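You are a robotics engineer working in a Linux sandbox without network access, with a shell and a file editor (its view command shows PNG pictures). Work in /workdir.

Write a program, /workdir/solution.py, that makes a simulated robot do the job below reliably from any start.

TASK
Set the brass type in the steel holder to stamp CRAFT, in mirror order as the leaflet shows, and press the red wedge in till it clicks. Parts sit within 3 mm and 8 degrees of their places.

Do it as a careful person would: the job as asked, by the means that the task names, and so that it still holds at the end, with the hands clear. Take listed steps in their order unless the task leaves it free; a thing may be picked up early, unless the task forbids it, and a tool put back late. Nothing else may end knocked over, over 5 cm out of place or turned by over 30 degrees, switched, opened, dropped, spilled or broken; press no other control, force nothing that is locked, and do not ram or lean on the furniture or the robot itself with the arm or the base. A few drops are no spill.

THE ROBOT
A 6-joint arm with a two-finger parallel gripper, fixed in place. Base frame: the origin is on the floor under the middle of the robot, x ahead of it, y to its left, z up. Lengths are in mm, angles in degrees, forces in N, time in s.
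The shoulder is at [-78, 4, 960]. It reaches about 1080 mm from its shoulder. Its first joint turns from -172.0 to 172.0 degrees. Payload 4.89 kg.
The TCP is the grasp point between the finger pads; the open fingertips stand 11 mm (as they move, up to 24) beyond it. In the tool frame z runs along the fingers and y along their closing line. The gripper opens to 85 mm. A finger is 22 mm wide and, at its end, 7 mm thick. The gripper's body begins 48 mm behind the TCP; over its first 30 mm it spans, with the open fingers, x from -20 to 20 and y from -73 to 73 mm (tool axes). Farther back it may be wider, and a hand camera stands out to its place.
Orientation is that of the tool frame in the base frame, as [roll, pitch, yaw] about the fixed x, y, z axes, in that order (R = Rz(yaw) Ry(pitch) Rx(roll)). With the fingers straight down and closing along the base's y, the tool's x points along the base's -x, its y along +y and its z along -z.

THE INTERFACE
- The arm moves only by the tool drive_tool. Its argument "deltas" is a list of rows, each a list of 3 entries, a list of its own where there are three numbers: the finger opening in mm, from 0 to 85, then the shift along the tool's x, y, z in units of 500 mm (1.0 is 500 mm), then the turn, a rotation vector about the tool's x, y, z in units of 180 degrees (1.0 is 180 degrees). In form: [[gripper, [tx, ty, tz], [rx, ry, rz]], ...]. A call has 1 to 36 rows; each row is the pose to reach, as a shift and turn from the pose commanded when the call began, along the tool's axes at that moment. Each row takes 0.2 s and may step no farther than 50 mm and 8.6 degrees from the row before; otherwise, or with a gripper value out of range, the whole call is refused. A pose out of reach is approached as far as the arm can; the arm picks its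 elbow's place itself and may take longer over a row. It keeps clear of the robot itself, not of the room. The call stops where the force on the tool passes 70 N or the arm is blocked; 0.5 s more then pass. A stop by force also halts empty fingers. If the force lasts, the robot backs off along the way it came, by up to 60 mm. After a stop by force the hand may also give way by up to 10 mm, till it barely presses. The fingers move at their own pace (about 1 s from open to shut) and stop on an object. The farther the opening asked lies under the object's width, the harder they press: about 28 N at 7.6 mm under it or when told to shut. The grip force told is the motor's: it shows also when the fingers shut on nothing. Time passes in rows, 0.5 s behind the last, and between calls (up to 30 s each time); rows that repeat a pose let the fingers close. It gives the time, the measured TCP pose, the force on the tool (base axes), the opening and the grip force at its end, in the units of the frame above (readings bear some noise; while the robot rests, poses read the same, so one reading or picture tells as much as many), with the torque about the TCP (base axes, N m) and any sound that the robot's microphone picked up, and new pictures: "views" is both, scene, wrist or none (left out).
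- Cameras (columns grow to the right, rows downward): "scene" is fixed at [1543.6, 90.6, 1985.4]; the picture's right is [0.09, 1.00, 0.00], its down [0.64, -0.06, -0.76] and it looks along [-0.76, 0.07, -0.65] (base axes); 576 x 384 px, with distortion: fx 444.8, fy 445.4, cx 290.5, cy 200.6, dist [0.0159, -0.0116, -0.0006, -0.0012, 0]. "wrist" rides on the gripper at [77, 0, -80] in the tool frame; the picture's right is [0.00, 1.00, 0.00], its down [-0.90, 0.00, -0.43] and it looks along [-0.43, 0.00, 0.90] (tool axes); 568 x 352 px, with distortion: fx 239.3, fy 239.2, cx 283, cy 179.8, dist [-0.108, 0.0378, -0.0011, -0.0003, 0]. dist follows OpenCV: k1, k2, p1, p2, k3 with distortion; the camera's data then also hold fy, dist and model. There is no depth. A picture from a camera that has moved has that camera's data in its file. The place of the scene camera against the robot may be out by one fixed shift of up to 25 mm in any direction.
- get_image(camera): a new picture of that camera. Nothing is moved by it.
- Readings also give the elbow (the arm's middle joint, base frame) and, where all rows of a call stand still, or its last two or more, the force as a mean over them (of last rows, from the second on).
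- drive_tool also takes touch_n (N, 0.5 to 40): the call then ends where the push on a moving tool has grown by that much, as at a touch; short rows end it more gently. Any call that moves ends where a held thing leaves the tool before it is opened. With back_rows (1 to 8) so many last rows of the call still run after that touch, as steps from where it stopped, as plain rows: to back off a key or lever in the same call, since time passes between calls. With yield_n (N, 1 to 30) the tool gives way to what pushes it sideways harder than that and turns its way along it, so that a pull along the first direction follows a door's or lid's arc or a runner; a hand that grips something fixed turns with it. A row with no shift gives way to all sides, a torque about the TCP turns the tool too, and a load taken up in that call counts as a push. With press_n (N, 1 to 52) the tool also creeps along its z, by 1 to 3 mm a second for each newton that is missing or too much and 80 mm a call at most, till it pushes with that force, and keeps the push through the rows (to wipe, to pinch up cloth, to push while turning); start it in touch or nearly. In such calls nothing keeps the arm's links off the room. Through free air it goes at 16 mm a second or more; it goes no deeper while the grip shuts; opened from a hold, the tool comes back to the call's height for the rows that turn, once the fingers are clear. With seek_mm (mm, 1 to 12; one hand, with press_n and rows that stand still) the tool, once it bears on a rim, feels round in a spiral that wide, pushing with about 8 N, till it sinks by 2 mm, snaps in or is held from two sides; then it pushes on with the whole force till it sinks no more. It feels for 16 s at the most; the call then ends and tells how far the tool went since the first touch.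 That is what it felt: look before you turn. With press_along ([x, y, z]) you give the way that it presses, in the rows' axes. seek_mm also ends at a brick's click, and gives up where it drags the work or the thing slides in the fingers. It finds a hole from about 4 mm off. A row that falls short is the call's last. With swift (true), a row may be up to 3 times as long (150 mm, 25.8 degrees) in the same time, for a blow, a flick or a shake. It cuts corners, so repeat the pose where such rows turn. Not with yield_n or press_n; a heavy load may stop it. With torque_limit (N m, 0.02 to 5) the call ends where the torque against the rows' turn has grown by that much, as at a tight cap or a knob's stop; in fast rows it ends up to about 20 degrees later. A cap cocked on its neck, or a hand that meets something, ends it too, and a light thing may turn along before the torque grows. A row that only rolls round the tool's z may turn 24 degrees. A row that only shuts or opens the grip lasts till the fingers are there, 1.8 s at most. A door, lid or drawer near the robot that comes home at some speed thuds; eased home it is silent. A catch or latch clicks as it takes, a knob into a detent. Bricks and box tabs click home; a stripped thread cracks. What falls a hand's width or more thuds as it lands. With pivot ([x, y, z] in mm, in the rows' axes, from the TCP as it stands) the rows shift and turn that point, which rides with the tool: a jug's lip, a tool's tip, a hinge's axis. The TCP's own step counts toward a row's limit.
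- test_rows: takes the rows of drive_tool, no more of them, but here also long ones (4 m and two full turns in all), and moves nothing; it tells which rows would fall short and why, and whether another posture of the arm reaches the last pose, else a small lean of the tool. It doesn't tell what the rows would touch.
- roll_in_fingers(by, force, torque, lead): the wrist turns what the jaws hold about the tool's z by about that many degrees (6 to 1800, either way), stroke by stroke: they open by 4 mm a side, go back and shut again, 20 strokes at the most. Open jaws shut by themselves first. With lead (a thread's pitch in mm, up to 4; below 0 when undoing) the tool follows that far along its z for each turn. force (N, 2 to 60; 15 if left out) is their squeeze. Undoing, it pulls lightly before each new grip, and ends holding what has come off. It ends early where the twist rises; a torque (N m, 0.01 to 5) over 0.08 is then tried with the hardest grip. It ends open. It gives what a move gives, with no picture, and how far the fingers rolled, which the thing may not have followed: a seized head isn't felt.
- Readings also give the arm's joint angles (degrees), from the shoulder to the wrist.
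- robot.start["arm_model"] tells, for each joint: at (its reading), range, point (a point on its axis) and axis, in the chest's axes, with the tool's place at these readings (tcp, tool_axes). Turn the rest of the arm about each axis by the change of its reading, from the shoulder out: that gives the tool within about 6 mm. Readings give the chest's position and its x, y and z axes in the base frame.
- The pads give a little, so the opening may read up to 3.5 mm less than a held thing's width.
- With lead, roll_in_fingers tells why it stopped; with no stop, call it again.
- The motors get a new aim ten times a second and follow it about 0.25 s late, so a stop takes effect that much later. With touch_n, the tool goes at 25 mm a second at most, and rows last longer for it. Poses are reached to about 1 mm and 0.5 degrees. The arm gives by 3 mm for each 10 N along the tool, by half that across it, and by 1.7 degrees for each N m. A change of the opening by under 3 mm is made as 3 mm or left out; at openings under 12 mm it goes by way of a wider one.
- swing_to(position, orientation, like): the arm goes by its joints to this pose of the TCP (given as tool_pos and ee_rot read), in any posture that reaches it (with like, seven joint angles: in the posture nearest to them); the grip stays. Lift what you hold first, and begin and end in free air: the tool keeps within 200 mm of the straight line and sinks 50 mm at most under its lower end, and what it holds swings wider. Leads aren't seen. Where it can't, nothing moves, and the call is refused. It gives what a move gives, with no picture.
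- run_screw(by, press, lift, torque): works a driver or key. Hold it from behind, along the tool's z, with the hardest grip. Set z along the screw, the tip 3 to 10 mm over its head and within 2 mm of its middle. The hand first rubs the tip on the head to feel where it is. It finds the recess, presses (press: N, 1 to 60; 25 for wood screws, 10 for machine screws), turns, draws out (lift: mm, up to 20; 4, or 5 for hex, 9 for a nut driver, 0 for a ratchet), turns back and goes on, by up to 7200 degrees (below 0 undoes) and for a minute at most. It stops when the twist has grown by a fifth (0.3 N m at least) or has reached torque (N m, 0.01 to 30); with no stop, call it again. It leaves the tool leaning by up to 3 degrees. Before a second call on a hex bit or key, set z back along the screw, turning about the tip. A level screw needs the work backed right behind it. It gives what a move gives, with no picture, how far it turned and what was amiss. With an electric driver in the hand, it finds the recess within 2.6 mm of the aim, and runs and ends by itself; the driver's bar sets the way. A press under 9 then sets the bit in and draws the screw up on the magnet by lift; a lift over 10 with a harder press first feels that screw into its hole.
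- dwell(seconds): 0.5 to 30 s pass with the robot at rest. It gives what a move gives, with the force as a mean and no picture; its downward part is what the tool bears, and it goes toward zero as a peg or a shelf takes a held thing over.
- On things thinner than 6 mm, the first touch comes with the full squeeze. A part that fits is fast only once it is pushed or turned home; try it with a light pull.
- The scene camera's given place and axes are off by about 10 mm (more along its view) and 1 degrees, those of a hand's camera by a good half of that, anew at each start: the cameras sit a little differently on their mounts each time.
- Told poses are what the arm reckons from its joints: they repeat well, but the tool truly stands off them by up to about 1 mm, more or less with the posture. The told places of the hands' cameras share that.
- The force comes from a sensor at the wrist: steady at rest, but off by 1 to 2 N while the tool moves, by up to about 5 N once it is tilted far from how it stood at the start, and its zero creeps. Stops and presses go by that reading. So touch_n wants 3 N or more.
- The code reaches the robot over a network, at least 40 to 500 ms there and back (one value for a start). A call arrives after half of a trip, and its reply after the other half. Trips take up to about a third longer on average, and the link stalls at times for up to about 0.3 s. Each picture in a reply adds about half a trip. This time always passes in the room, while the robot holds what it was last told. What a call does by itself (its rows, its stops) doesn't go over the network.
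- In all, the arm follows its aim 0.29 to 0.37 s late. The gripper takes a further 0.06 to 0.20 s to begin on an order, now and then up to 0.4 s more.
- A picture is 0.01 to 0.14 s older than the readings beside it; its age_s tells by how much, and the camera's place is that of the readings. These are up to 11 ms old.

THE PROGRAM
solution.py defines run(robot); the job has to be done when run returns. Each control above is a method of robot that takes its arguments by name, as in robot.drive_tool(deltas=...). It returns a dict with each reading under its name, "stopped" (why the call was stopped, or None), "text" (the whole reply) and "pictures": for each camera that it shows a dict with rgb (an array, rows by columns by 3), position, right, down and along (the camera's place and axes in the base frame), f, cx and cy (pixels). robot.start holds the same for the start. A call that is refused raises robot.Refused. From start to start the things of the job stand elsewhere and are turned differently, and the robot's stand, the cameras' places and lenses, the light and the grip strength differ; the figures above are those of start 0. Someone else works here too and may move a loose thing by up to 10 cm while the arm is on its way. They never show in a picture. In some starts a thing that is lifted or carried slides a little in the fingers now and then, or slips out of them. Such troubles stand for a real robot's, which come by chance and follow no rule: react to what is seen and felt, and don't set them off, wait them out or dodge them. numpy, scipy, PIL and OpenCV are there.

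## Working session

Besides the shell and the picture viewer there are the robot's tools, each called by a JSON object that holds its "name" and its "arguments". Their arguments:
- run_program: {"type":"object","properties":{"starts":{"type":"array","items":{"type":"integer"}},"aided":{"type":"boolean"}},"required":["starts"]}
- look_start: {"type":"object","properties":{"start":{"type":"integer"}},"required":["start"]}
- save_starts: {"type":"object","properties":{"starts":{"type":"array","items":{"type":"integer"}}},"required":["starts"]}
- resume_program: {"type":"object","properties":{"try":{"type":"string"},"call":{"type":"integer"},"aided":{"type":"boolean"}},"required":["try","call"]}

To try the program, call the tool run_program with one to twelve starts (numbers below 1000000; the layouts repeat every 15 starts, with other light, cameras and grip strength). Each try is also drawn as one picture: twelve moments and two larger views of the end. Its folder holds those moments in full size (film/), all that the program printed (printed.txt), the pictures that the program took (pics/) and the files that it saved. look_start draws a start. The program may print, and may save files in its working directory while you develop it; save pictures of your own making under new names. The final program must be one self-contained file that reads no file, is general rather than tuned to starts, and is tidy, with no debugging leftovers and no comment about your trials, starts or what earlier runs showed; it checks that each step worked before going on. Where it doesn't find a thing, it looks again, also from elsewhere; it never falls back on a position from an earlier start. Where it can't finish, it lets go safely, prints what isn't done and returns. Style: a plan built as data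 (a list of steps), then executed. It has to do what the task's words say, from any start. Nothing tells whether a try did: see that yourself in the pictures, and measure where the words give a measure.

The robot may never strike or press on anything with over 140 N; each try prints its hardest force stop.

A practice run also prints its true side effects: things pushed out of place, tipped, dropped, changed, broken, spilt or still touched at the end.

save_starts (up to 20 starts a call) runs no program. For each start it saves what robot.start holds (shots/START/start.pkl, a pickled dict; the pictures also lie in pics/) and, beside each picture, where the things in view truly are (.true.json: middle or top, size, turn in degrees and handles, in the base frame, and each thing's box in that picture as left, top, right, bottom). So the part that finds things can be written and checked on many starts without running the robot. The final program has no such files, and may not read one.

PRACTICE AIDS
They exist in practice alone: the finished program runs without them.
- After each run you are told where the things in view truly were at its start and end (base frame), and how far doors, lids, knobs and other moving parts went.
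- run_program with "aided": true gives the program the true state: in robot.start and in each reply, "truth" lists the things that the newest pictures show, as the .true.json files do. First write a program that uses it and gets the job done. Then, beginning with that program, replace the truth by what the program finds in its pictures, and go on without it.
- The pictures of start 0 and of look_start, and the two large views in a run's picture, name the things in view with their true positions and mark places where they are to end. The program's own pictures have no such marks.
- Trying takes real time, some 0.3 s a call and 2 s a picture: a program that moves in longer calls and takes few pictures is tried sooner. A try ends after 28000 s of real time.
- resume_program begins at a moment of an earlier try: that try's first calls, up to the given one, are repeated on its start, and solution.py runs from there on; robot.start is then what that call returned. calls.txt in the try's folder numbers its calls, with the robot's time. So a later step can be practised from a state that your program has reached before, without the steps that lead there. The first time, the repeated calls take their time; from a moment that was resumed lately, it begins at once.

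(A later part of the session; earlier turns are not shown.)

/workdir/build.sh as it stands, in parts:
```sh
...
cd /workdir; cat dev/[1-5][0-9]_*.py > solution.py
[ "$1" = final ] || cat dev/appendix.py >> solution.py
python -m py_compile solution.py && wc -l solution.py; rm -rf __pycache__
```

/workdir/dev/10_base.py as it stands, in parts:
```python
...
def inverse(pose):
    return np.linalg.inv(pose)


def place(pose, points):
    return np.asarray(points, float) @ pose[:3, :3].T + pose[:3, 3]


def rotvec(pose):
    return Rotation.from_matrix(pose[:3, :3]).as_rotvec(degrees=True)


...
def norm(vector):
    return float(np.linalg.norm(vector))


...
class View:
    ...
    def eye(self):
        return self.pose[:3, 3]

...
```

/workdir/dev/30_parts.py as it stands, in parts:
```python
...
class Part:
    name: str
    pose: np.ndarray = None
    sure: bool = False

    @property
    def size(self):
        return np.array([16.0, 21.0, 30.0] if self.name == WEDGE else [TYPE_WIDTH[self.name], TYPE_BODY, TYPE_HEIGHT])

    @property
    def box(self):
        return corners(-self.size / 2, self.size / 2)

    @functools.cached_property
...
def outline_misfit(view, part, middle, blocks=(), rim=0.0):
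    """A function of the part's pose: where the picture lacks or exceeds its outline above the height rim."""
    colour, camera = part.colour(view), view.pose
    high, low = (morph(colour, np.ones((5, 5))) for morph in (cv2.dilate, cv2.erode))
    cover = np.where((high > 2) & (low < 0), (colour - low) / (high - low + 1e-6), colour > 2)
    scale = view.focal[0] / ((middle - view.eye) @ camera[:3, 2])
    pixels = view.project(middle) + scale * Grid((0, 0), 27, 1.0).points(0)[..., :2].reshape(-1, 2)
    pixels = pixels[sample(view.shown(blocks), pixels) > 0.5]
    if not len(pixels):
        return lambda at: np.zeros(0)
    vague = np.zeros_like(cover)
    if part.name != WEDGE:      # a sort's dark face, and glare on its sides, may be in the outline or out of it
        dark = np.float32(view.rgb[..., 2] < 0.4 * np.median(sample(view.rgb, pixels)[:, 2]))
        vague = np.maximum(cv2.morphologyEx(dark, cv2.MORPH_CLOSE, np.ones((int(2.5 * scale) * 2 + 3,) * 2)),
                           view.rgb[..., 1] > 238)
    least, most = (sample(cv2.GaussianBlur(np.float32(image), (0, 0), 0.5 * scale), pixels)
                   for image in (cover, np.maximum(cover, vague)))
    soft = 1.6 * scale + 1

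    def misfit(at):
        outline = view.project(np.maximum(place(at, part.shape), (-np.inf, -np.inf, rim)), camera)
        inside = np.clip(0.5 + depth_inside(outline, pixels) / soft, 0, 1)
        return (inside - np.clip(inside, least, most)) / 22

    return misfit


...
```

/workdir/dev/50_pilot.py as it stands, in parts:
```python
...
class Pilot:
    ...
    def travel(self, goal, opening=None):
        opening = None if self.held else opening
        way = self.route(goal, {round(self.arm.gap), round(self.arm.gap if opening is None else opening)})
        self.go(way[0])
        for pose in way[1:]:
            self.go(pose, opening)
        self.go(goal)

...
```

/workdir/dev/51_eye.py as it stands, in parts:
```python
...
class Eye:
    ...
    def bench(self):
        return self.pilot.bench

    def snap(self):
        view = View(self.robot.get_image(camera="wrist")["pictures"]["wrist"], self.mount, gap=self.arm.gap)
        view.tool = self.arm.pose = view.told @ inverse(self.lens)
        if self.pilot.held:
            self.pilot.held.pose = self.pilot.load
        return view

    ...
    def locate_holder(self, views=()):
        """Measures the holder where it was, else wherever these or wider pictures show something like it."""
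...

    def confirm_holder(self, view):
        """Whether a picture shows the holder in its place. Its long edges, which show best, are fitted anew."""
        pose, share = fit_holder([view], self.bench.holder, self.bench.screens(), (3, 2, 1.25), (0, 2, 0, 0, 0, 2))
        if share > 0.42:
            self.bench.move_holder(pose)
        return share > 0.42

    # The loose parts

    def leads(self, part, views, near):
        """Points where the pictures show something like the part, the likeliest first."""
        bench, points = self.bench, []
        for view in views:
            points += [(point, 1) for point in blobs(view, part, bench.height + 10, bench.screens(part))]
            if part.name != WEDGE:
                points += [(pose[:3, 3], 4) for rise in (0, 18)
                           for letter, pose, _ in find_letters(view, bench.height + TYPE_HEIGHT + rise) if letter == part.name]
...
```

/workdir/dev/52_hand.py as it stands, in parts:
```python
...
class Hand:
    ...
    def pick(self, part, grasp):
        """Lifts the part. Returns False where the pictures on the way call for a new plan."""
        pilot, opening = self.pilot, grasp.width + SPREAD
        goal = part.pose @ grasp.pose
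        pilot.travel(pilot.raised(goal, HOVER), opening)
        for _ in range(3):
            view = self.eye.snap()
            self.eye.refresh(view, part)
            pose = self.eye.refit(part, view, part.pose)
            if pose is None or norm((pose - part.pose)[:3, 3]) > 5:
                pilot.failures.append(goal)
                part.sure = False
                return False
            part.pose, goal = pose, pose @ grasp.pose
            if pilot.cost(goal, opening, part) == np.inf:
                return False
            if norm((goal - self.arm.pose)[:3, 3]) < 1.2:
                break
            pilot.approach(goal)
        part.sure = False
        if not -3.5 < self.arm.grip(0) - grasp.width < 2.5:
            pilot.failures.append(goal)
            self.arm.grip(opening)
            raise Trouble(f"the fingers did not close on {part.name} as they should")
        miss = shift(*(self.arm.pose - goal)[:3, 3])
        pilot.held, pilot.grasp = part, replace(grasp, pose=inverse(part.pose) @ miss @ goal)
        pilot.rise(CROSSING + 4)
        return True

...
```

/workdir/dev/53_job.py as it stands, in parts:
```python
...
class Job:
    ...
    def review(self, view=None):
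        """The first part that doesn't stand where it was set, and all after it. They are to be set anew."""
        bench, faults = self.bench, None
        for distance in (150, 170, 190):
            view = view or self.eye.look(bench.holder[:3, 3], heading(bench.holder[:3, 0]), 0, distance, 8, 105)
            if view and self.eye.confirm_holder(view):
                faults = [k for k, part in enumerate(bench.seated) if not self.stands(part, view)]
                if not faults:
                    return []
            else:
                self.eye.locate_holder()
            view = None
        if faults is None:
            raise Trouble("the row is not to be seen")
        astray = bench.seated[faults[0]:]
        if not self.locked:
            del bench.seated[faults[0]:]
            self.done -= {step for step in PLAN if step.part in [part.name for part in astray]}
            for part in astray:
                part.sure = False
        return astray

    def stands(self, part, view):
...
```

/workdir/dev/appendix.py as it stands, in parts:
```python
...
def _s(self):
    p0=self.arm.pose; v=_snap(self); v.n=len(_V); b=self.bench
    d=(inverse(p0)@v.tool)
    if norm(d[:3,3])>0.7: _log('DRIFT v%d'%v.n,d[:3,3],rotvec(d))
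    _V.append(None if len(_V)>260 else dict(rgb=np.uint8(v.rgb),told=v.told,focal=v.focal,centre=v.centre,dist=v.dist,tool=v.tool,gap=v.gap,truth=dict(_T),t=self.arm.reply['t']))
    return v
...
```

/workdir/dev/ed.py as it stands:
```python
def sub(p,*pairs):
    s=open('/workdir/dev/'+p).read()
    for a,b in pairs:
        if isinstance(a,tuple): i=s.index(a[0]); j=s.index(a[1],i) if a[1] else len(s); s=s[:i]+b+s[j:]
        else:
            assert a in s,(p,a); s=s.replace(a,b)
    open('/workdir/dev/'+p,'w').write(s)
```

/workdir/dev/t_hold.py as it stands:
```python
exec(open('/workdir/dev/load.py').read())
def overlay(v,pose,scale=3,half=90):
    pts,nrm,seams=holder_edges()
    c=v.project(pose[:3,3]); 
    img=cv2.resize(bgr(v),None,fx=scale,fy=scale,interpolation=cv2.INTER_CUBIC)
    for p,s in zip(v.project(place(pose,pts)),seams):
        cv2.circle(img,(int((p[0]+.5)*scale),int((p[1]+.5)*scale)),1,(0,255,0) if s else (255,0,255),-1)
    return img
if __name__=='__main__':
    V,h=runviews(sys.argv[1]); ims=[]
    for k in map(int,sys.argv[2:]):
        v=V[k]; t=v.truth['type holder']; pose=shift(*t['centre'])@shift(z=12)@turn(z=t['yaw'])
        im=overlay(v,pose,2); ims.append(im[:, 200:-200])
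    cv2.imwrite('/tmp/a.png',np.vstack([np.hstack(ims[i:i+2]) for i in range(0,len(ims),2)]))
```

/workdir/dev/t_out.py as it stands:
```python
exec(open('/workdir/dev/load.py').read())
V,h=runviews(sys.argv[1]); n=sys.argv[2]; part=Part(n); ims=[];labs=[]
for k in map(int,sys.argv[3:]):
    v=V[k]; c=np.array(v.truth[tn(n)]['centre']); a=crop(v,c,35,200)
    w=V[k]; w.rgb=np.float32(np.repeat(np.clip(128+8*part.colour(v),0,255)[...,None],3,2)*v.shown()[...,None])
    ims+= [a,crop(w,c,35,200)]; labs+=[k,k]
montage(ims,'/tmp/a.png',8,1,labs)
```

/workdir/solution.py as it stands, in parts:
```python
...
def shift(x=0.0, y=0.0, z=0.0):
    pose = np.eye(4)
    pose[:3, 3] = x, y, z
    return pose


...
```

```bash
cd /workdir; python - <<'E'
exec(open('dev/ed.py').read())
sub('30_parts.py',("    sure: bool = False\n","    sure: bool = False\n    missed: np.ndarray = None   # where a picture last failed to show it\n"))
sub('52_hand.py',("""                pilot.failures.append(goal)
                part.sure = False
                return False
            part.pose, goal""","""                if part.missed is None or norm(part.missed - part.pose[:3, 3]) > 3:
                    part.missed, part.sure = part.pose[:3, 3], False
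                    return False
                pose = part.pose    # a closer look has found it here all the same
            part.pose, goal"""))
sub('53_job.py',("""        for _ in range(3):
            self.pilot.travel(where(), 0)
            view = self.eye.snap()
            if self.eye.confirm_holder(view):
                return view
            self.eye.locate_holder()
""","""        stayed = False
        for _ in range(3):
            self.pilot.travel(where(), 0)
            view = self.eye.snap()
            if self.eye.confirm_holder(view) or stayed:
                return view
            stayed = self.eye.holder_stayed()
"""),
("""        \"\"\"Takes the shut hand to a place over the holder, and returns a picture that shows the holder to be there.\"\"\"""",
"""        \"\"\"Takes the shut hand to a place over the holder, and makes sure that it is there. Returns the picture.\"\"\""""),
("""            if view and self.eye.confirm_holder(view):
                faults = [k for k, part in enumerate(bench.seated) if not self.stands(part, view)]
                if not faults:
                    return []
            else:
                self.eye.locate_holder()
""","""            if view and (self.eye.confirm_holder(view) or self.eye.holder_stayed()):
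                faults = [k for k, part in enumerate(bench.seated) if not self.stands(part, view)]
                if not faults:
                    return []
"""))
sub('51_eye.py',("""    # The loose parts
""","""    def holder_stayed(self):
        \"\"\"Measures the holder anew. Returns whether it is still in its place.\"\"\"
        old = self.bench.holder
        self.locate_holder()
        change = inverse(old) @ self.bench.holder
        return norm(change[:3, 3]) < 2 and norm(rotvec(change)) < 2

    # The loose parts
"""))
E
python dev/t_out.py 018_start33 A 172 189 118 110;  f(){ cut -c1-190 runs/$1/dev.log | grep -v " look \|DRIFT\|guess_pose\|locate " | awk "/$2/{c++} c>=$3" | head -$4; }; f 018_start33 INJECT 2 50 | grep -v "fit_holder"
```

```text
3216.2 INJECT ['slide', 'wedge', 9]
3256.0       examine wedge [422.  626.2 754.5] -> True [[422.2 626.1 754.6] yaw 119.6 tilt 0.0]TRUE [423.0, 625.0, 755.0] yaw -60.0 tilt 0
3261.8       refit wedge v549  q 0.011 (array([-0.4,  0.2,  0. ]), array([0. , 0. , 0.4])) [[422.2 625.7 754.6] yaw 120.0 tilt 0.0] TRUE [423.0, 625.0, 755.0] yaw -60.0 tilt 0
3265.3       refit wedge v550  q 0.008 (array([ 0. , -0.2,  0. ]), array([ 0. ,  0. , -0.5])) [[422.4 625.8 754.6] yaw 119.5 tilt 0.0] TRUE [423.0, 625.0, 755.0] yaw -60.0 tilt 0
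3266.6       refit wedge v551  q 0.011 (array([-0.1,  0.3,  0. ]), array([0. , 0. , 0.3])) [[422.2 625.5 754.6] yaw 119.8 tilt 0.0] TRUE [423.0, 625.0, 755.0] yaw -60.0 tilt 0
3270.7     pick wedge G([[-4.5 -0.  24.6] yaw 180.0 tilt 180.0] w21 c0.4 dn0) -> True gap 21.3
3270.7   fetch -> None 
3270.7   gauge  ...
3280.2     feel [ -0.  -0. -14.] 3.00 0.60 -> True [381.3 684.7 803.3] F [-0.9, 1.5, 2.1] slot [-58.    2.6   9.9]
3281.3   lower -43.32 ...
3282.5     refit wedge v553 hand q 0.017 (array([-2.1,  2.7,  1.2]), array([ 0.,  4., -0.])) [[368.5 700.4 812. ] yaw 128.2 tilt 4.0] TRUE [368.0, 700.0, 811.0] yaw -52.0 tilt 0
3282.5     refit wedge v553 hand q 0.025 (array([-1.4,  2.6, -0. ]), array([ 0., -0.,  0.])) [[368.2 701.  810.8] yaw 128.2 tilt 0.2] TRUE [368.0, 700.0, 811.0] yaw -52.0 tilt 0
3288.0     feel [  0.7  -0.1 -14.1] 4.00 2.50 -> True [375.2 701.1 816.5] F [-1.6, 2.2, 2.1] slot [-42.8  -0.1  23.2]
3290.5     refit wedge v554 hand q 0.012 (array([-1.3,  0.2,  2. ]), array([ 0. ,  3.2, -0. ])) [[371.7 702.6 812.7] yaw 127.6 tilt 3.3] TRUE [371.0, 703.0, 811.0] yaw -52.0 tilt 0
3290.5     refit wedge v554 hand q 0.021 (array([-0. ,  0.1, -0. ]), array([-0., -0., -0.])) [[371.  703.7 810.7] yaw 127.6 tilt 0.2] TRUE [371.0, 703.0, 811.0] yaw -52.0 tilt 0
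3296.0     feel [  0.2  -0.8 -14.6] 4.00 2.50 -> True [377.1 699.4 816.5] F [-1.8, 1.9, 1.6] slot [-45.3  -0.4  23.2]
3298.6     refit wedge v555 hand q 0.013 (array([-2.7,  0.1,  3.8]), array([-0. , -0.3,  0. ])) [[371.8 701.5 814.4] yaw 127.6 tilt 0.3] TRUE [370.0, 703.0, 811.0] yaw -52.0 tilt 0
3298.6     refit wedge v555 hand q 0.021 (array([ 0.1, -0.1,  0. ]), array([ 0., -0., -0.])) [[370.2 703.9 810.5] yaw 127.6 tilt 0.2] TRUE [370.0, 703.0, 811.0] yaw -52.0 tilt 0
3304.1     feel [ -0.1   0.5 -14. ] 4.00 2.50 -> True [377.3 697.2 816.7] F [-1.3, 2.0, 2.8] slot [-47.    0.5  23.4]
3306.6     refit wedge v556 hand q 0.014 (array([-1.9,  0.2,  2.5]), array([-0. ,  2.5, -0. ])) [[371.1 701.8 813.2] yaw 127.6 tilt 2.6] TRUE [370.0, 703.0, 811.0] yaw -52.0 tilt 0
3306.6     refit wedge v556 hand q 0.023 (array([-0.1,  0.1, -0. ]), array([-0.,  0.,  0.])) [[370.1 703.3 810.6] yaw 127.6 tilt 0.2] TRUE [370.0, 703.0, 811.0] yaw -52.0 tilt 0
3311.2     feel [ -0.5  -0.6 -14.2] 4.00 2.50 -> False [379.2 695.5 806.4] F [-0.9, 2.2, 1.5] slot [-49.6   0.1  13.1]
3315.7     feel [ -0.  -0. -11.] 4.00 1.20 -> True [379.2 695.6 803.3] F [-1.3, 1.9, 1.8] slot [-49.5   0.1  10. ]
3319.4     refit wedge v557 hand q 0.016 (array([-1.9,  0.1,  2.6]), array([-0. ,  2.7, -0. ])) [[371.3 701.6 812.9] yaw 127.6 tilt 2.8] TRUE [370.0, 702.0, 811.0] yaw -52.0 tilt 0
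3319.4     refit wedge v557 hand q 0.027 (array([-0.1,  0. , -0. ]), array([0., 0., 0.])) [[370.2 703.  810.3] yaw 127.6 tilt 0.2] TRUE [370.0, 702.0, 811.0] yaw -52.0 tilt 0
3324.9     feel [ -0.9   0.4 -14.2] 4.00 2.50 -> True [375.4 699.8 816.6] F [-1.1, 1.6, 2.0] slot [-44.    0.4  23.3]
3327.4     refit wedge v558 hand q 0.013 (array([-1.9,  0. ,  2.7]), array([-0. ,  2.5, -0. ])) [[371.2 701.7 813.3] yaw 127.6 tilt 2.6] TRUE [370.0, 703.0, 811.0] yaw -52.0 tilt 0
3327.4     refit wedge v558 hand q 0.025 (array([ 0. , -0.1,  0. ]), array([-0.,  0.,  0.])) [[370.1 703.3 810.6] yaw 127.6 tilt 0.2] TRUE [370.0, 703.0, 811.0] yaw -52.0 tilt 0
3333.0     feel [  0.7   0.3 -13.8] 4.00 2.50 -> True [375.6 698.8 816.5] F [-1.6, 1.0, 2.8] slot [-44.9   0.8  23.2]
3334.4   lower -43.32 RAISED Trouble('wedge does not go into the slot')
3334.4 put_wedge  RAISED Trouble('wedge does not go into the slot')
3334.4 recover  ...
3335.7   put_by  ...
3349.5       feel [ -0.  -0. -18.] -> True [433.1 628.1 779.5] F [-0.9, 2.4, 1.8] slot [-143.1   -0.8  -13.8]
3353.8     set_aside -> None 
3362.1   locate_holder -> None 
3368.9   refit C v562  q 0.988 (array([ 0.1, -0.3,  0. ]), array([ 0. ,  0. , -0.3])) [[320.7 772.  765.1] yaw 127.3 tilt 0.0] TRUE [321.0, 771.0, 766.0] yaw 128.0 tilt 0
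3368.9   refit R v562  q 0.984 (array([ 0.4, -0.1,  0. ]), array([ 0. ,  0. , -0.2])) [[331.5 757.5 765.1] yaw 127.4 tilt 0.0] TRUE [332.0, 757.0, 766.0] yaw 128.0 tilt 0
3368.9   refit A v562  q 0.944 (array([ 0.2, -0.3,  0. ]), array([0., 0., 0.])) [[343.8 742.  765.1] yaw 127.6 tilt 0.0] TRUE [345.0, 741.0, 766.0] yaw 128.0 tilt 0
3368.9   refit F v562  q 0.981 (array([ 0.1, -0.1,  0. ]), array([ 0. ,  0. , -0.2])) [[354.  728.5 765.1] yaw 127.4 tilt 0.0] TRUE [355.0, 728.0, 766.0] yaw 128.0 tilt 0
3368.9   refit T v562  q 0.300 None None TRUE [367.0, 712.0, 766.0] yaw 128.0 tilt 0
```

View /tmp/a.png

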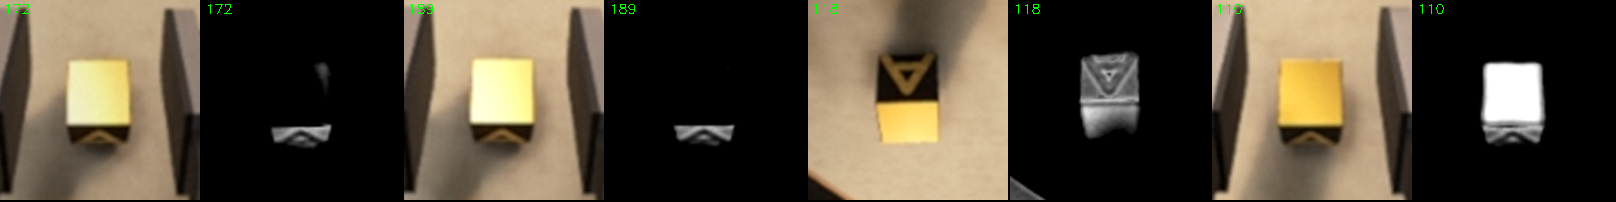

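```bash
cd /workdir; python - <<'E'
import re,glob,numpy as np
for f in sorted(glob.glob('runs/01[78]_start*/dev.log')):
    out=[];first=False
    for l in open(f):
        if re.search(r'pick .*-> True',l): first=True
        m=re.search(r'refit (\w+) v\d+ hand q \S+ \(array\(\[(.*?)\]',l)
        if m and first: first=False; e=[float(x) for x in m[2].split(',')]; out.append('%s %.1f'%(m[1][0],e[1]))
    print(f[5:16],out)
E
grep -n "DRIFT" runs/018_start33/dev.log | awk '$2>3255 && $2<3300' | cut -c1-100
```

```text
017_start10 ['w -0.1', 'C -1.4', 'R -0.7', 'A -0.6', 'F -0.5', 'T -0.5', 'w 0.1']
017_start14 ['w 0.1', 'C 0.8', 'R -0.0', 'A -0.3', 'F -1.3', 'T -1.0', 'w -0.3']
017_start15 ['w -0.1', 'C -0.2', 'R -0.2', 'A -0.2', 'F 0.1', 'T -0.1', 'w -0.5']
017_start16 ['w 0.1', 'C 1.1', 'R 1.3', 'A 0.9', 'F 0.9', 'T 1.7', 'w 1.1']
017_start2/ ['w -0.4', 'C 0.3', 'R 0.7', 'A 0.9', 'F 1.6', 'T -0.2', 'w 1.2']
017_start20 ['w -2.5', 'w -3.2', 'C -2.5', 'R -0.3', 'A -0.9', 'F -1.5', 'T -1.0', 'w -0.9', 'w -0.2', 'w -0.2', 'w -0.2', 'w -0.7', 'w -0.6', 'w -1.0']
017_start22 ['w -0.9', 'C -0.5', 'R -0.7', 'A -0.9', 'F -1.3', 'T -1.3', 'w -1.4']
017_start6/ ['w -0.5', 'C 0.7', 'R 0.7', 'A 1.0', 'F 0.6', 'T 1.3', 'w 1.0']
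017_start8/ ['w 0.8', 'C -0.7', 'R -0.8', 'A -0.9', 'F -0.8', 'T 0.2', 'w -1.0']
017_start9/ ['w 0.5', 'C -0.1', 'R -0.1', 'A -0.3', 'F 0.1', 'T -0.3', 'w 0.8']
018_start20 ['w -0.3', 'C -0.3']
018_start31 ['w 0.3', 'C 0.4']
018_start33 ['w 0.5', 'C -0.4', 'R 0.5', 'A 0.4', 'F 1.7', 'T 2.3', 'w 2.7', 'T 1.1', 'w 2.8']
018_start34 ['w 1.0', 'C 0.7', 'R -0.2', 'A 0.5', 'F -0.5', 'T 0.9']
018_start36 ['w 0.2', 'C -1.1', 'R -1.4', 'A -0.2', 'F -0.6', 'T -0.8', 'w -0.3']
018_start39 ['w -1.3', 'C 1.6', 'R 1.6', 'A -0.3', 'F -0.6', 'F 1.5', 'T 1.3', 'w -0.1']
018_start41 ['w -0.4', 'w -0.3']
```

```bash
cd /workdir; python - <<'E'
exec(open('dev/ed.py').read())
sub('30_parts.py',("view.rgb[..., 1] > 238)","view.rgb[..., 0] > 240)"))
sub('52_hand.py',("""        miss = shift(*(self.arm.pose - goal)[:3, 3])
        pilot.held, pilot.grasp = part, replace(grasp, pose=inverse(part.pose) @ miss @ goal)
""","""        miss = (inverse(goal) @ self.arm.pose)[:3, 3] * [1, 0, 1]
        pilot.held, pilot.grasp = part, replace(grasp, pose=grasp.pose @ shift(*miss))
"""))
s=open('dev/appendix.py').read()
s=s.replace("if norm(d[:3,3])>0.7:","if norm(d[:3,3])>2.5:")
open('dev/appendix.py','w').write(s)
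E
python dev/t_exam.py 018_start33 A 16 | sed 's/(array.*true/true/' | tail -5; ./build.sh && cat dev/inject.py >> solution.py
```

```text
154 A True 3 q 0.041 [0.96 0.63 0.63] true -120.0 90 2s ['f0.02 0.02/0.2/2', 'f0.05 0.01/0.1/2', 'f0.04 0.01/0.5/2']
165 A True 3 q 0.047 [0.96 0.66 0.63] true -90.0 90 2s ['f0.29 0.26/1.8/1']
173 A True 3 q 0.053 [0.96 0.64 0.62] true -90.0 90 2s ['f0.75 0.96/0.3/0', 'f0.92 0.98/0.2/0']
182 A True 3 q 0.033 [0.96 0.64 0.63] true -90.0 90 2s ['f0.29 0.05/0.2/1']
190 A True 3 q 0.050 [0.96 0.64 0.64] true -90.0 90 3s ['f0.76 0.96/0.3/0', 'f0.92 0.98/0.3/0']
1894 solution.py
```

{"name": "run_program", "arguments": {"starts": [20,31,33,34,41], "aided": true}}

```text
start 20: the program ran to its end; ended at 1090 s after 618 calls; force stops 0; side effects: none; picture: runs/019_start20/film.png
truly, at the start (base frame, mm): type holder middle [862.0, -250.0, 752.0], turned 86.0 degrees; letter c type middle [932.0, -361.0, 752.0], turned 118.0 degrees; letter r type middle [781.0, -358.0, 752.0], turned -22.0 degrees; letter a type middle [662.0, -225.0, 752.0], turned 11.0 degrees; letter f type middle [941.0, -21.0, 752.0], turned 148.0 degrees; letter t type middle [740.0, -300.0, 752.0], turned -127.0 degrees; locking wedge middle [746.0, -233.0, 748.0], turned -89.0 degrees
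truly, at the end (base frame, mm): type holder middle [862.0, -250.0, 752.0], turned 86.0 degrees; letter c type middle [865.0, -207.0, 766.0], turned 86.0 degrees; letter r type middle [864.0, -225.0, 766.0], turned 86.0 degrees; letter a type middle [863.0, -245.0, 766.0], turned 86.0 degrees; letter f type middle [861.0, -262.0, 766.0], turned 86.0 degrees; letter t type middle [860.0, -276.0, 766.0], turned 86.0 degrees; locking wedge middle [859.0, -293.0, 769.0], turned 86.0 degrees; type board middle [840.0, -95.0, 747.0], turned -90.0 degrees; leaflet middle [1075.0, -259.0, 873.0], turned -88.0 degrees; cracked strap middle [1064.0, -594.0, 746.0], turned -82.0 degrees
Could not feel which end of the slot takes the wedge: wedge slipped out of the fingers.
Could not set C: C slipped out of the fingers.
Could not set A: A slipped out of the fingers.
Could not set T: T is not in its place.
CRAFT is set and the wedge has clicked.

start 31: the program ran to its end; ended at 1254 s after 669 calls; force stops 0; side effects: none; picture: runs/019_start31/film.png
truly, at the start (base frame, mm): type holder middle [268.0, 764.0, 752.0], turned 5.0 degrees; letter c type middle [152.0, 883.0, 752.0], turned 84.0 degrees; letter r type middle [218.0, 903.0, 752.0], turned -148.0 degrees; letter a type middle [197.0, 618.0, 752.0], turned 144.0 degrees; letter f type middle [69.0, 568.0, 752.0], turned -31.0 degrees; letter t type middle [242.0, 667.0, 752.0], turned 176.0 degrees; locking wedge middle [366.0, 656.0, 748.0], turned -142.0 degrees
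truly, at the end (base frame, mm): type holder middle [269.0, 764.0, 752.0], turned 5.0 degrees; letter c type middle [312.0, 768.0, 766.0], turned 5.0 degrees; letter r type middle [294.0, 766.0, 766.0], turned 5.0 degrees; letter a type middle [274.0, 764.0, 766.0], turned 5.0 degrees; letter f type middle [257.0, 763.0, 766.0], turned 5.0 degrees; letter t type middle [243.0, 762.0, 766.0], turned 4.0 degrees; locking wedge middle [226.0, 760.0, 769.0], turned -175.0 degrees; letter j type middle [118.0, 815.0, 762.0], turned 0.0 degrees; type board middle [95.0, 740.0, 747.0], turned 0.0 degrees; letter g type middle [72.0, 765.0, 762.0], turned -180.0 degrees; letter e type middle [72.0, 715.0, 762.0], turned 0.0 degrees; leaflet middle [239.0, 1049.0, 873.0], turned 0.0 degrees; cracked strap middle [594.0, 964.0, 746.0], turned 8.0 degrees
Could not set R: injected drop.
Could not put the wedge in: injected drop.
Could not put the wedge in: wedge does not go into the slot.
CRAFT is set and the wedge has clicked.

start 33: the program ran to its end; ended at 774 s after 431 calls; force stops 0; side effects: none; picture: runs/019_start33/film.png
truly, at the start (base frame, mm): type holder middle [348.0, 737.0, 752.0], turned 128.0 degrees; letter c type middle [186.0, 566.0, 752.0], turned -47.0 degrees; letter r type middle [233.0, 597.0, 752.0], turned 7.0 degrees; letter a type middle [482.0, 758.0, 752.0], turned 64.0 degrees; letter f type middle [414.0, 609.0, 752.0], turned 60.0 degrees; letter t type middle [499.0, 673.0, 752.0], turned 131.0 degrees; locking wedge middle [312.0, 610.0, 748.0], turned 54.0 degrees; letter e type middle [172.0, 715.0, 762.0], turned 0.0 degrees; letter g type middle [172.0, 765.0, 762.0], turned -180.0 degrees;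 type board middle [195.0, 740.0, 747.0], turned 0.0 degrees; letter j type middle [218.0, 815.0, 762.0], turned 0.0 degrees
truly, at the end (base frame, mm): type holder middle [348.0, 737.0, 752.0], turned 128.0 degrees; letter c type middle [321.0, 771.0, 766.0], turned 128.0 degrees; letter r type middle [333.0, 757.0, 766.0], turned 128.0 degrees; letter a type middle [344.0, 741.0, 766.0], turned 128.0 degrees; letter f type middle [355.0, 728.0, 766.0], turned 128.0 degrees; letter t type middle [364.0, 716.0, 766.0], turned 127.0 degrees; locking wedge middle [375.0, 703.0, 769.0], turned -53.0 degrees; type board middle [195.0, 740.0, 747.0], turned 0.0 degrees; letter e type middle [172.0, 715.0, 762.0], turned 0.0 degrees; letter g type middle [172.0, 765.0, 762.0], turned -180.0 degrees; leaflet middle [401.0, 980.0, 873.0], turned -1.0 degrees; cracked strap middle [694.0, 964.0, 746.0], turned 8.0 degrees
Could not set A: injected drop.
CRAFT is set and the wedge has clicked.

start 34: the program ran to its end; ended at 1030 s after 537 calls; force stops 0; side effects: none; picture: runs/019_start34/film.png
truly, at the start (base frame, mm): type holder middle [367.0, 844.0, 752.0], turned 102.0 degrees; letter c type middle [468.0, 811.0, 752.0], turned -126.0 degrees; letter r type middle [188.0, 635.0, 752.0], turned -126.0 degrees; letter a type middle [332.0, 741.0, 752.0], turned 28.0 degrees; letter f type middle [371.0, 636.0, 752.0], turned -153.0 degrees; letter t type middle [275.0, 804.0, 752.0], turned 97.0 degrees; locking wedge middle [400.0, 706.0, 748.0], turned -90.0 degrees; letter e type middle [172.0, 765.0, 762.0], turned 0.0 degrees; letter g type middle [172.0, 815.0, 762.0], turned -180.0 degrees; type board middle [195.0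, 790.0, 747.0], turned 0.0 degrees; letter j type middle [218.0, 865.0, 762.0], turned 0.0 degrees
truly, at the end (base frame, mm): type holder middle [393.0, 854.0, 752.0], turned 126.0 degrees; letter c type middle [368.0, 889.0, 766.0], turned 126.0 degrees; letter r type middle [378.0, 874.0, 766.0], turned 126.0 degrees; letter a type middle [390.0, 858.0, 766.0], turned 126.0 degrees; letter f type middle [400.0, 845.0, 766.0], turned 126.0 degrees; letter t type middle [409.0, 833.0, 766.0], turned 126.0 degrees; locking wedge middle [419.0, 819.0, 769.0], turned 126.0 degrees; leaflet middle [390.0, 1053.0, 873.0], turned -5.0 degrees; type board middle [195.0, 790.0, 747.0], turned 0.0 degrees; cracked strap middle [694.0, 1014.0, 746.0], turned 8.0 degrees; scrap tray middle [800.0, 1010.0, 752.0], turned 0.0 degrees
Could not set C: injected drop.
CRAFT is set and the wedge has clicked.

start 41: the program ran to its end; ended at 948 s after 503 calls; force stops 0; side effects: none; picture: runs/019_start41/film.png
truly, at the start (base frame, mm): type holder middle [419.0, 825.0, 752.0], turned -11.0 degrees; letter c type middle [432.0, 897.0, 752.0], turned 120.0 degrees; letter r type middle [422.0, 635.0, 752.0], turned -176.0 degrees; letter a type middle [218.0, 912.0, 752.0], turned 71.0 degrees; letter f type middle [367.0, 737.0, 752.0], turned -129.0 degrees; letter t type middle [355.0, 667.0, 752.0], turned -93.0 degrees; locking wedge middle [460.0, 715.0, 748.0], turned -139.0 degrees; letter e type middle [205.0, 770.0, 762.0], turned -4.0 degrees; type board middle [230.0, 793.0, 747.0], turned -4.0 degrees; letter g type middle [208.0, 820.0, 762.0], turned 176.0 degrees
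truly, at the end (base frame, mm): type holder middle [423.0, 844.0, 752.0], turned -12.0 degrees; letter c type middle [464.0, 835.0, 766.0], turned -12.0 degrees; letter r type middle [447.0, 839.0, 766.0], turned -12.0 degrees; letter a type middle [427.0, 843.0, 766.0], turned -12.0 degrees; letter f type middle [411.0, 847.0, 766.0], turned -12.0 degrees; letter t type middle [397.0, 850.0, 766.0], turned -12.0 degrees; locking wedge middle [380.0, 853.0, 769.0], turned 168.0 degrees; letter j type middle [257.0, 867.0, 762.0], turned -4.0 degrees; type board middle [230.0, 793.0, 747.0], turned -4.0 degrees; letter g type middle [208.0, 820.0, 762.0], turned 176.0 degrees; letter e type middle [205.0, 770.0, 762.0], turned -4.0 degrees; leaflet middle [444.0, 1066.0, 873.0], turned -5.0 degrees; cracked strap middle [744.0, 1014.0, 746.0], turned 8.0 degrees
Could not set C: injected drop.
Could not set C: C slipped out of the fingers.
CRAFT is set and the wedge has clicked.
```

```bash
cd /workdir; f(){ cut -c1-190 runs/$1/dev.log | grep -v " look \|guess_pose\|locate " | awk "/$2/{c++} c>=$3" | head -$4; }; f 019_start20 "set_letter T" 1 48 | grep -v "fit_holder\|refit [CRA]"; echo; f 019_start31 INJECT 2 60 | grep -v "fit_holder\|refit [CRA]"
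```

```text
 868.7 set_letter T ...
 873.6       refit T v130  q 0.952 (array([-0.2,  0.5,  0. ]), array([ 0. ,  0. , -0.9])) [[ 741.2 -299.8  751.7] yaw -128.1 tilt 0.0] TRUE [740.0, -300.0, 752.0] yaw -127.0 tilt 0
 877.0       refit T v131  q 0.924 (array([ 0. , -0.2,  0. ]), array([0. , 0. , 0.3])) [[ 741.1 -299.7  751.7] yaw -127.8 tilt 0.0] TRUE [740.0, -300.0, 752.0] yaw -127.0 tilt 0
 878.0       refit T v132  q 0.929 (array([-0.4,  0.2,  0. ]), array([ 0. ,  0. , -0.6])) [[ 741.5 -299.5  751.7] yaw -128.5 tilt 0.0] TRUE [740.0, -300.0, 752.0] yaw -127.0 tilt 0
 882.1     pick T G([[-4.4  0.  23.6] yaw 0.0 tilt 180.0] w22 c0.8 dn0) -> True gap 22.0
 882.1   fetch -> None 
 882.1   lower -32.70 ...
 886.8     refit T v133 hand q 0.936 (array([2.3, 0.1, 0.9]), array([-0. , -7.1,  0. ])) [[ 861.5 -279.5  808.4] yaw 86.0 tilt 7.2] TRUE [860.0, -281.0, 807.0] yaw 86.0 tilt 0
 891.1     feel [ -0.1  -0.2 -13.2] 4.00 2.50 -> False [ 859.8 -286.5  801.7] F [0.5, -0.7, -0.1] slot [-33.2   0.9  12.7]
 895.5     feel [ -0.  -0. -11.] 4.00 1.20 -> True [ 860.3 -286.   799.3] F [-0.9, -0.9, 0.0] slot [-32.6   0.4  10.3]
 899.0     refit T v134 hand q 0.956 (array([-0. , -0. ,  0.8]), array([-0. ,  3.3, -0. ])) [[ 862.5 -281.6  808.6] yaw 86.0 tilt 3.2] TRUE [861.0, -283.0, 807.0] yaw 86.0 tilt 7
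 899.0     refit T v134 hand q 0.944 (array([-0.1, -0. ,  0. ]), array([-0., -0., -0.])) [[ 862.4 -281.8  807.8] yaw 86.0 tilt 0.4] TRUE [861.0, -283.0, 807.0] yaw 86.0 tilt 7
 903.2     feel [ -0.5   0.1 -13.8] 4.00 2.50 -> False [ 859.2 -285.   802. ] F [-0.1, -0.1, -0.3] slot [-31.8   1.7  13. ]
 907.0     feel [ -0.  -0. -11.] 4.00 1.20 -> False [ 859.9 -286.6  790.8] F [-0.2, -0.7, -0.1] slot [-33.4   0.9   1.8]
 910.3     feel [-0. -0. -9.] 3.00 0.60 -> True [ 860.  -286.6  790.6] F [0.2, -0.6, 0.8] slot [-33.4   0.8   1.6]
 916.6   feel [ 1. 14.  0.] 3.00 0.60 -> True [ 860.  -280.   791.3] F [-0.2, -2.2, -0.2] slot [-26.8   1.2   2.3]
 919.7   feel [-0. -0. -4.] 3.00 0.60 -> True [ 860.  -280.2  790.8] F [-0.1, -0.8, 0.0] slot [-27.    1.2   1.8]
 923.7   check_row v135 ...
 923.7     refit F v135  q 0.967 (array([-0.3,  0. ,  0. ]), array([ 0. ,  0. , -0.5])) [[ 862.1 -262.1  765.7] yaw 85.5 tilt 0.0] TRUE [861.0, -262.0, 766.0] yaw 86.0 tilt 0
 923.7     refit T v135  q 0.948 (array([-2.9,  0.2,  0. ]), array([ 0. ,  0. , -0.4])) [[ 860.7 -279.3  765.7] yaw 85.6 tilt 0.0] TRUE [860.0, -279.0, 766.0] yaw 86.0 tilt 0
 925.6     refit F v136  q 0.962 (array([-0.2,  0.1,  0. ]), array([ 0. ,  0. , -0.4])) [[ 862.1 -262.   765.7] yaw 85.5 tilt 0.0] TRUE [861.0, -262.0, 766.0] yaw 86.0 tilt 0
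 925.6     refit T v136  q 0.954 (array([-2.9,  0.3,  0. ]), array([ 0. ,  0. , -0.1])) [[ 860.8 -279.3  765.7] yaw 85.9 tilt 0.0] TRUE [860.0, -279.0, 766.0] yaw 86.0 tilt 0
 926.9     refit F v137  q 0.962 (array([-0.1,  0.1,  0. ]), array([ 0. ,  0. , -0.1])) [[ 862.  -261.8  765.7] yaw 85.9 tilt 0.0] TRUE [861.0, -262.0, 766.0] yaw 86.0 tilt 0
 926.9     refit T v137  q 0.949 (array([-2.6,  0.3,  0. ]), array([ 0. ,  0. , -0.5])) [[ 860.6 -278.9  765.7] yaw 85.4 tilt 0.0] TRUE [860.0, -279.0, 766.0] yaw 86.0 tilt 0
 926.9   check_row v135 RAISED Trouble('T is not in its place')
 926.9 set_letter T RAISED Trouble('T is not in its place')
 926.9 recover  ...
 928.0   put_by  ...
 935.4   locate_holder -> None 

 682.4 INJECT ['drop', 'wedge', 10, 0, 60, 0]
 687.5 put_wedge  RAISED Trouble('injected drop')
 687.5 recover  ...
 688.5   put_by  ...
 701.6   locate_holder -> None 
 708.4   refit F v95  q 0.958 (array([0.5, 0.3, 0. ]), array([ 0. ,  0. , -0.8])) [[256.8 763.6 766.2] yaw 4.0 tilt 0.0] TRUE [257.0, 763.0, 766.0] yaw 5.0 tilt 0
 708.4   refit T v95  q 0.960 (array([0.4, 0.2, 0. ]), array([ 0. ,  0. , -0.5])) [[242.2 762.3 766.2] yaw 4.3 tilt 0.0] TRUE [243.0, 762.0, 766.0] yaw 4.0 tilt 0
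 708.4 put_wedge  ...
 718.2       examine wedge [235.4 761.3 755.7] -> False [[235.4 761.3 755.7] yaw 5.0 tilt 0.1]TRUE [165.0, 766.0, 748.0] yaw 180.0 tilt 90
 730.7       leads wedge (v98, v99) [235.4 761.3 755.7] -> ([164.2 767.9 750.7]) 
 762.6       examine wedge [164.2 767.9 750.7] -> True [[164.  766.4 748.7] yaw -0.1 tilt 90.0]TRUE [165.0, 766.0, 748.0] yaw 180.0 tilt 90
 762.6     transfer -> (26.30, G([[-19.6  -0.    5. ] yaw 116.6 tilt 90.0] w21 c0.2 dn0)) 
 770.1       refit wedge v107  q 0.033 (array([ 0. , -0.1,  0.8]), array([-0., -0.,  0.])) [[164.7 766.3 748.7] yaw -0.0 tilt 90.0] TRUE [165.0, 766.0, 748.0] yaw 180.0 tilt 90
 773.7       refit wedge v108  q 0.074 (array([0. , 0.2, 0.7]), array([-0.2,  0. ,  0. ])) [[165.5 766.6 748.7] yaw 0.1 tilt 90.0] TRUE [165.0, 766.0, 748.0] yaw 180.0 tilt 90
 777.3     pick wedge G([[-19.6  -0.    5. ] yaw 116.6 tilt 90.0] w21 c0.2 dn0) -> True gap 21.2
 787.5       feel [ -0.  -0. -18.] -> True [296.6 663.1 768.1] F [0.7, 0.0, 1.4] slot [  15.7 -100.5  -14.3]
 791.6     set_aside -> None 
 821.4       examine wedge [292.4 665.5 748.4] -> True [[291.2 666.3 748.7] yaw -30.2 tilt 90.0]TRUE [292.0, 666.0, 748.0] yaw 150.0 tilt 90
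 821.4     transfer -> (12.88, G([[-20.5   0.   11.8] yaw -0.0 tilt 120.0] w21 c3.2 dn60)) 
 828.8       refit wedge v117  q 0.011 (array([ 0. , -0.3,  0.4]), array([-0.4, -0. ,  0. ])) [[291.4 665.8 748.7] yaw -29.7 tilt 90.0] TRUE [292.0, 666.0, 748.0] yaw 150.0 tilt 90
 832.2       refit wedge v118  q 0.008 (array([ 0. ,  0.3, -0.1]), array([ 0.1,  0. , -0. ])) [[291.4 666.  748.7] yaw -29.8 tilt 90.0] TRUE [292.0, 666.0, 748.0] yaw 150.0 tilt 90
 835.7     pick wedge G([[-20.5   0.   11.8] yaw -0.0 tilt 120.0] w21 c3.2 dn60) -> True gap 21.2
 854.3       feel [ -0.  -0. -18.] -> True [312.9 665.  767.4] F [0.8, -1.7, 1.4] slot [  15.8 -100.9  -14.8]
 858.6     set_aside -> None 
 889.7       examine wedge [292.6 665.  754.8] -> True [[291.2 665.5 755.7] yaw -0.2 tilt 0.0]TRUE [292.0, 665.0, 755.0] yaw 0.0 tilt 0
 895.6       refit wedge v127  q 0.013 (array([-0.4,  0. ,  0. ]), array([0. , 0. , 0.5])) [[290.8 665.5 755.7] yaw 0.3 tilt 0.0] TRUE [292.0, 665.0, 755.0] yaw 0.0 tilt 0
 899.6       refit wedge v128  q 0.007 (array([-0.2,  0. ,  0. ]), array([ 0. ,  0. , -0.3])) [[290.6 665.6 755.7] yaw -0.0 tilt 0.0] TRUE [292.0, 665.0, 755.0] yaw 0.0 tilt 0
 903.0     pick wedge G([[-4.5 -0.  24.6] yaw 180.0 tilt 180.0] w21 c0.3 dn0) -> True gap 21.2
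 903.0   fetch -> None 
 903.0   gauge  ...
 918.5     locate_holder -> None 
 928.5     feel [ -0.  -0. -14.] 3.00 0.60 -> True [207.  759.4 804.6] F [0.8, -0.1, -0.1] slot [-58.1  -0.2  10.1]
 929.6   lower -43.24 ...
 930.8     refit wedge v133 hand q 0.004 (array([ 0.5,  0.3, -0.9]), array([0. , 0.5, 0. ])) [[226.5 760.9 810.7] yaw 4.9 tilt 0.4] TRUE [227.0, 760.0, 811.0] yaw 5.0 tilt 0
 930.8     refit wedge v133 hand q 0.005 (array([-0.2,  0.3,  0. ]), array([-0.,  0., -0.])) [[225.8 760.9 811.6] yaw 4.9 tilt 0.2] TRUE [227.0, 760.0, 811.0] yaw 5.0 tilt 0
 935.5     feel [ -0.2  -0.3 -14.6] 4.00 2.50 -> False [222.  760.  807.4] F [-0.6, -0.2, 0.3] slot [-43.3  -0.6  12.8]
 940.3     feel [ -0.  -0. -11.] 4.00 1.20 -> True [221.9 760.8 803.4] F [0.6, 0.2, 0.4] slot [-43.3   0.2   8.8]
 944.0     refit wedge v134 hand q 0.004 (array([ 0.4,  0. , -0.6]), array([-0. , -0.1, -0. ])) [[225.9 760.7 810.7] yaw 4.4 tilt 0.3] TRUE [227.0, 760.0, 811.0] yaw 4.0 tilt 0
 944.0     refit wedge v134 hand q 0.004 (array([-0.1,  0.1,  0. ]), array([-0., -0., -0.])) [[225.4 760.7 811.4] yaw 4.4 tilt 0.2] TRUE [227.0, 760.0, 811.0] yaw 4.0 tilt 0
 948.7     feel [ -0.1  -0.2 -13.2] 4.00 2.50 -> False [221.8 760.7 807.9] F [-1.1, -0.3, -0.5] slot [-43.6   0.4  13.3]
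 953.3     feel [ -0.  -0. -11.] 4.00 1.20 -> True [221.6 761.6 804.4] F [-0.9, -0.6, 0.5] slot [-43.7   1.3   9.8]
 957.1     refit wedge v135 hand q 0.004 (array([ 0.3, -0. , -0.1]), array([ 0. , -2.1, -0. ])) [[226.4 760.7 811.6] yaw 3.9 tilt 2.3] TRUE [227.0, 760.0, 811.0] yaw 4.0 tilt 0
 957.1     refit wedge v135 hand q 0.007 (array([ 0.1, -0. , -0. ]), array([0., 0., 0.])) [[226.2 760.7 811.7] yaw 3.9 tilt 0.2] TRUE [227.0, 760.0, 811.0] yaw 4.0 tilt 0
 962.8     feel [  0.8  -0.3 -14.7] 4.00 2.50 -> True [222.9 759.9 817.8] F [-0.4, -0.2, 1.0] slot [-42.4  -0.6  23.2]
 978.7     locate_holder -> None 
 980.7     refit wedge v139 hand q 0.005 (array([ 0.1, -0. , -0. ]), array([-0. , -2.2, -0. ])) [[226.6 760.9 811.9] yaw 4.6 tilt 2.1] TRUE [228.0, 760.0, 811.0] yaw 5.0 tilt 0
```

```bash
cd /workdir; awk '$1>902 && $1<1130' runs/019_start31/dev.log | grep -v " look \|guess_pose\|locate \|refit [CRAFT]\|refit wedge.*hand q ..... (array(\[.....[^0]" | grep "fit_holder\|feel\|RAISED\|lower\|DRIFT" | cut -c1-150; python dev/t_hold.py 019_start31 133 134
```

```text
 905.0     fit_holder -> ([[268.3 764.7 764.7] yaw 4.7 tilt 0.0], 0.32) TRUE [269.0, 764.0, 752.0] yaw 5.0 tilt 0
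 918.5       fit_holder -> ([[268.6 764.7 764.7] yaw 4.8 tilt 0.0], 0.88) TRUE [269.0, 764.0, 752.0] yaw 5.0 tilt 0
 920.7     fit_holder -> ([[268.8 761.9 764.7] yaw 2.2 tilt 0.0], 0.30) TRUE [269.0, 764.0, 752.0] yaw 5.0 tilt 0
 928.5     feel [ -0.  -0. -14.] 3.00 0.60 -> True [207.  759.4 804.6] F [0.8, -0.1, -0.1] slot [-58.1  -0.2  10.1]
 929.6   lower -43.24 ...
 930.8     fit_holder -> ([[268.7 764.4 764.7] yaw 4.4 tilt 0.0], 0.43) TRUE [269.0, 764.0, 752.0] yaw 5.0 tilt 0
 935.5     feel [ -0.2  -0.3 -14.6] 4.00 2.50 -> False [222.  760.  807.4] F [-0.6, -0.2, 0.3] slot [-43.3  -0.6  12.8]
 940.3     feel [ -0.  -0. -11.] 4.00 1.20 -> True [221.9 760.8 803.4] F [0.6, 0.2, 0.4] slot [-43.3   0.2   8.8]
 944.0     fit_holder -> ([[268.7 763.8 764.7] yaw 3.8 tilt 0.0], 0.52) TRUE [269.0, 764.0, 752.0] yaw 5.0 tilt 0
 948.7     feel [ -0.1  -0.2 -13.2] 4.00 2.50 -> False [221.8 760.7 807.9] F [-1.1, -0.3, -0.5] slot [-43.6   0.4  13.3]
 953.3     feel [ -0.  -0. -11.] 4.00 1.20 -> True [221.6 761.6 804.4] F [-0.9, -0.6, 0.5] slot [-43.7   1.3   9.8]
 957.1     fit_holder -> ([[268.7 764.3 764.7] yaw 4.2 tilt 0.0], 0.43) TRUE [269.0, 764.0, 752.0] yaw 5.0 tilt 0
 962.8     feel [  0.8  -0.3 -14.7] 4.00 2.50 -> True [222.9 759.9 817.8] F [-0.4, -0.2, 1.0] slot [-42.4  -0.6  23.2]
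 965.4     fit_holder -> ([[268.7 764.6 764.7] yaw 4.6 tilt 0.0], 0.42) TRUE [269.0, 764.0, 752.0] yaw 5.0 tilt 0
 978.7       fit_holder -> ([[268.7 764.6 764.7] yaw 4.8 tilt 0.0], 0.87) TRUE [269.0, 764.0, 752.0] yaw 5.0 tilt 0
 980.7     fit_holder -> ([[268.7 764.2 764.7] yaw 4.5 tilt 0.0], 0.39) TRUE [269.0, 764.0, 752.0] yaw 5.0 tilt 0
 986.3     feel [ -0.6  -0.4 -13.7] 4.00 2.50 -> True [220.2 759.4 817.9] F [-0.2, 0.2, 0.8] slot [-45.2  -0.7  23.3]
 988.9     fit_holder -> ([[268.7 764.4 764.7] yaw 4.7 tilt 0.0], 0.38) TRUE [269.0, 764.0, 752.0] yaw 5.0 tilt 0
1002.4       fit_holder -> ([[268.7 764.6 764.7] yaw 4.8 tilt 0.0], 0.88) TRUE [269.0, 764.0, 752.0] yaw 5.0 tilt 0
1004.5     fit_holder -> ([[268.8 764.4 764.7] yaw 4.4 tilt 0.0], 0.38) TRUE [269.0, 764.0, 752.0] yaw 5.0 tilt 0
1010.2     feel [ -0.    0.5 -14.5] 4.00 2.50 -> True [218.1 759.2 817.6] F [0.7, 0.3, 0.7] slot [-47.3  -0.7  23. ]
1012.8     fit_holder -> ([[268.7 764.4 764.7] yaw 4.4 tilt 0.0], 0.41) TRUE [269.0, 764.0, 752.0] yaw 5.0 tilt 0
1026.2       fit_holder -> ([[269.2 764.6 764.7] yaw 4.8 tilt 0.0], 0.89) TRUE [269.0, 764.0, 752.0] yaw 5.0 tilt 0
1028.2     fit_holder -> ([[269.2 764.6 764.7] yaw 4.6 tilt 0.0], 0.34) TRUE [269.0, 764.0, 752.0] yaw 5.0 tilt 0
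1034.0     feel [ -0.    0.4 -14.2] 4.00 2.50 -> True [216.4 758.5 818. ] F [0.8, -0.1, 0.5] slot [-49.4  -1.3  23.4]
1035.4   lower -43.24 RAISED Trouble('wedge does not go into the slot')
1035.4 put_wedge  RAISED Trouble('wedge does not go into the slot')
1046.7       feel [ -0.  -0. -18.] -> True [289.5 666.9 780.5] F [0.4, -0.2, 1.0] slot [  15.3 -100.8  -14.1]
1064.9     fit_holder -> ([[268.4 764.7 764.7] yaw 4.8 tilt 0.0], 0.87) TRUE [269.0, 764.0, 752.0] yaw 5.0 tilt 0
1071.7   fit_holder -> ([[268.4 764.6 764.7] yaw 4.8 tilt 0.0], 0.85) TRUE [269.0, 764.0, 752.0] yaw 5.0 tilt 0
1073.4   fit_holder -> ([[268.4 764.5 764.7] yaw 4.7 tilt 0.0], 0.89) TRUE [269.0, 764.0, 752.0] yaw 5.0 tilt 0
1075.0   fit_holder -> ([[268.4 764.4 764.7] yaw 4.8 tilt 0.0], 0.87) TRUE [269.0, 764.0, 752.0] yaw 5.0 tilt 0
1103.4   lower -32.70 ...
1104.5     fit_holder -> ([[268.4 764.2 764.7] yaw 4.3 tilt 0.0], 0.65) TRUE [269.0, 764.0, 752.0] yaw 5.0 tilt 0
1109.2     feel [  0.1   0.5 -14.1] 4.00 2.50 -> False [232.8 760.7 802.2] F [0.3, 0.2, -0.6] slot [-32.6  -0.6  12.2]
1114.7     feel [ -0.  -0. -11.] 4.00 1.20 -> False [232.6 761.4 792.9] F [0.3, -0.3, -0.6] slot [-32.7   0.1   2.9]
1118.5     feel [-0. -0. -9.] 3.00 0.60 -> True [232.7 761.4 789.6] F [0.1, 0.2, 0.2] slot [-32.6   0.1  -0.4]
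1126.2   feel [14.  1.  0.] 3.00 0.60 -> True [238.6 761.9 790.4] F [-1.5, -0.2, -1.3] slot [-26.7   0.2   0.4]
1129.4   feel [-0. -0. -4.] 3.00 0.60 -> True [238.5 761.9 789.8] F [-0.1, 0.0, 0.0] slot [-26.8   0.2  -0.2]
```

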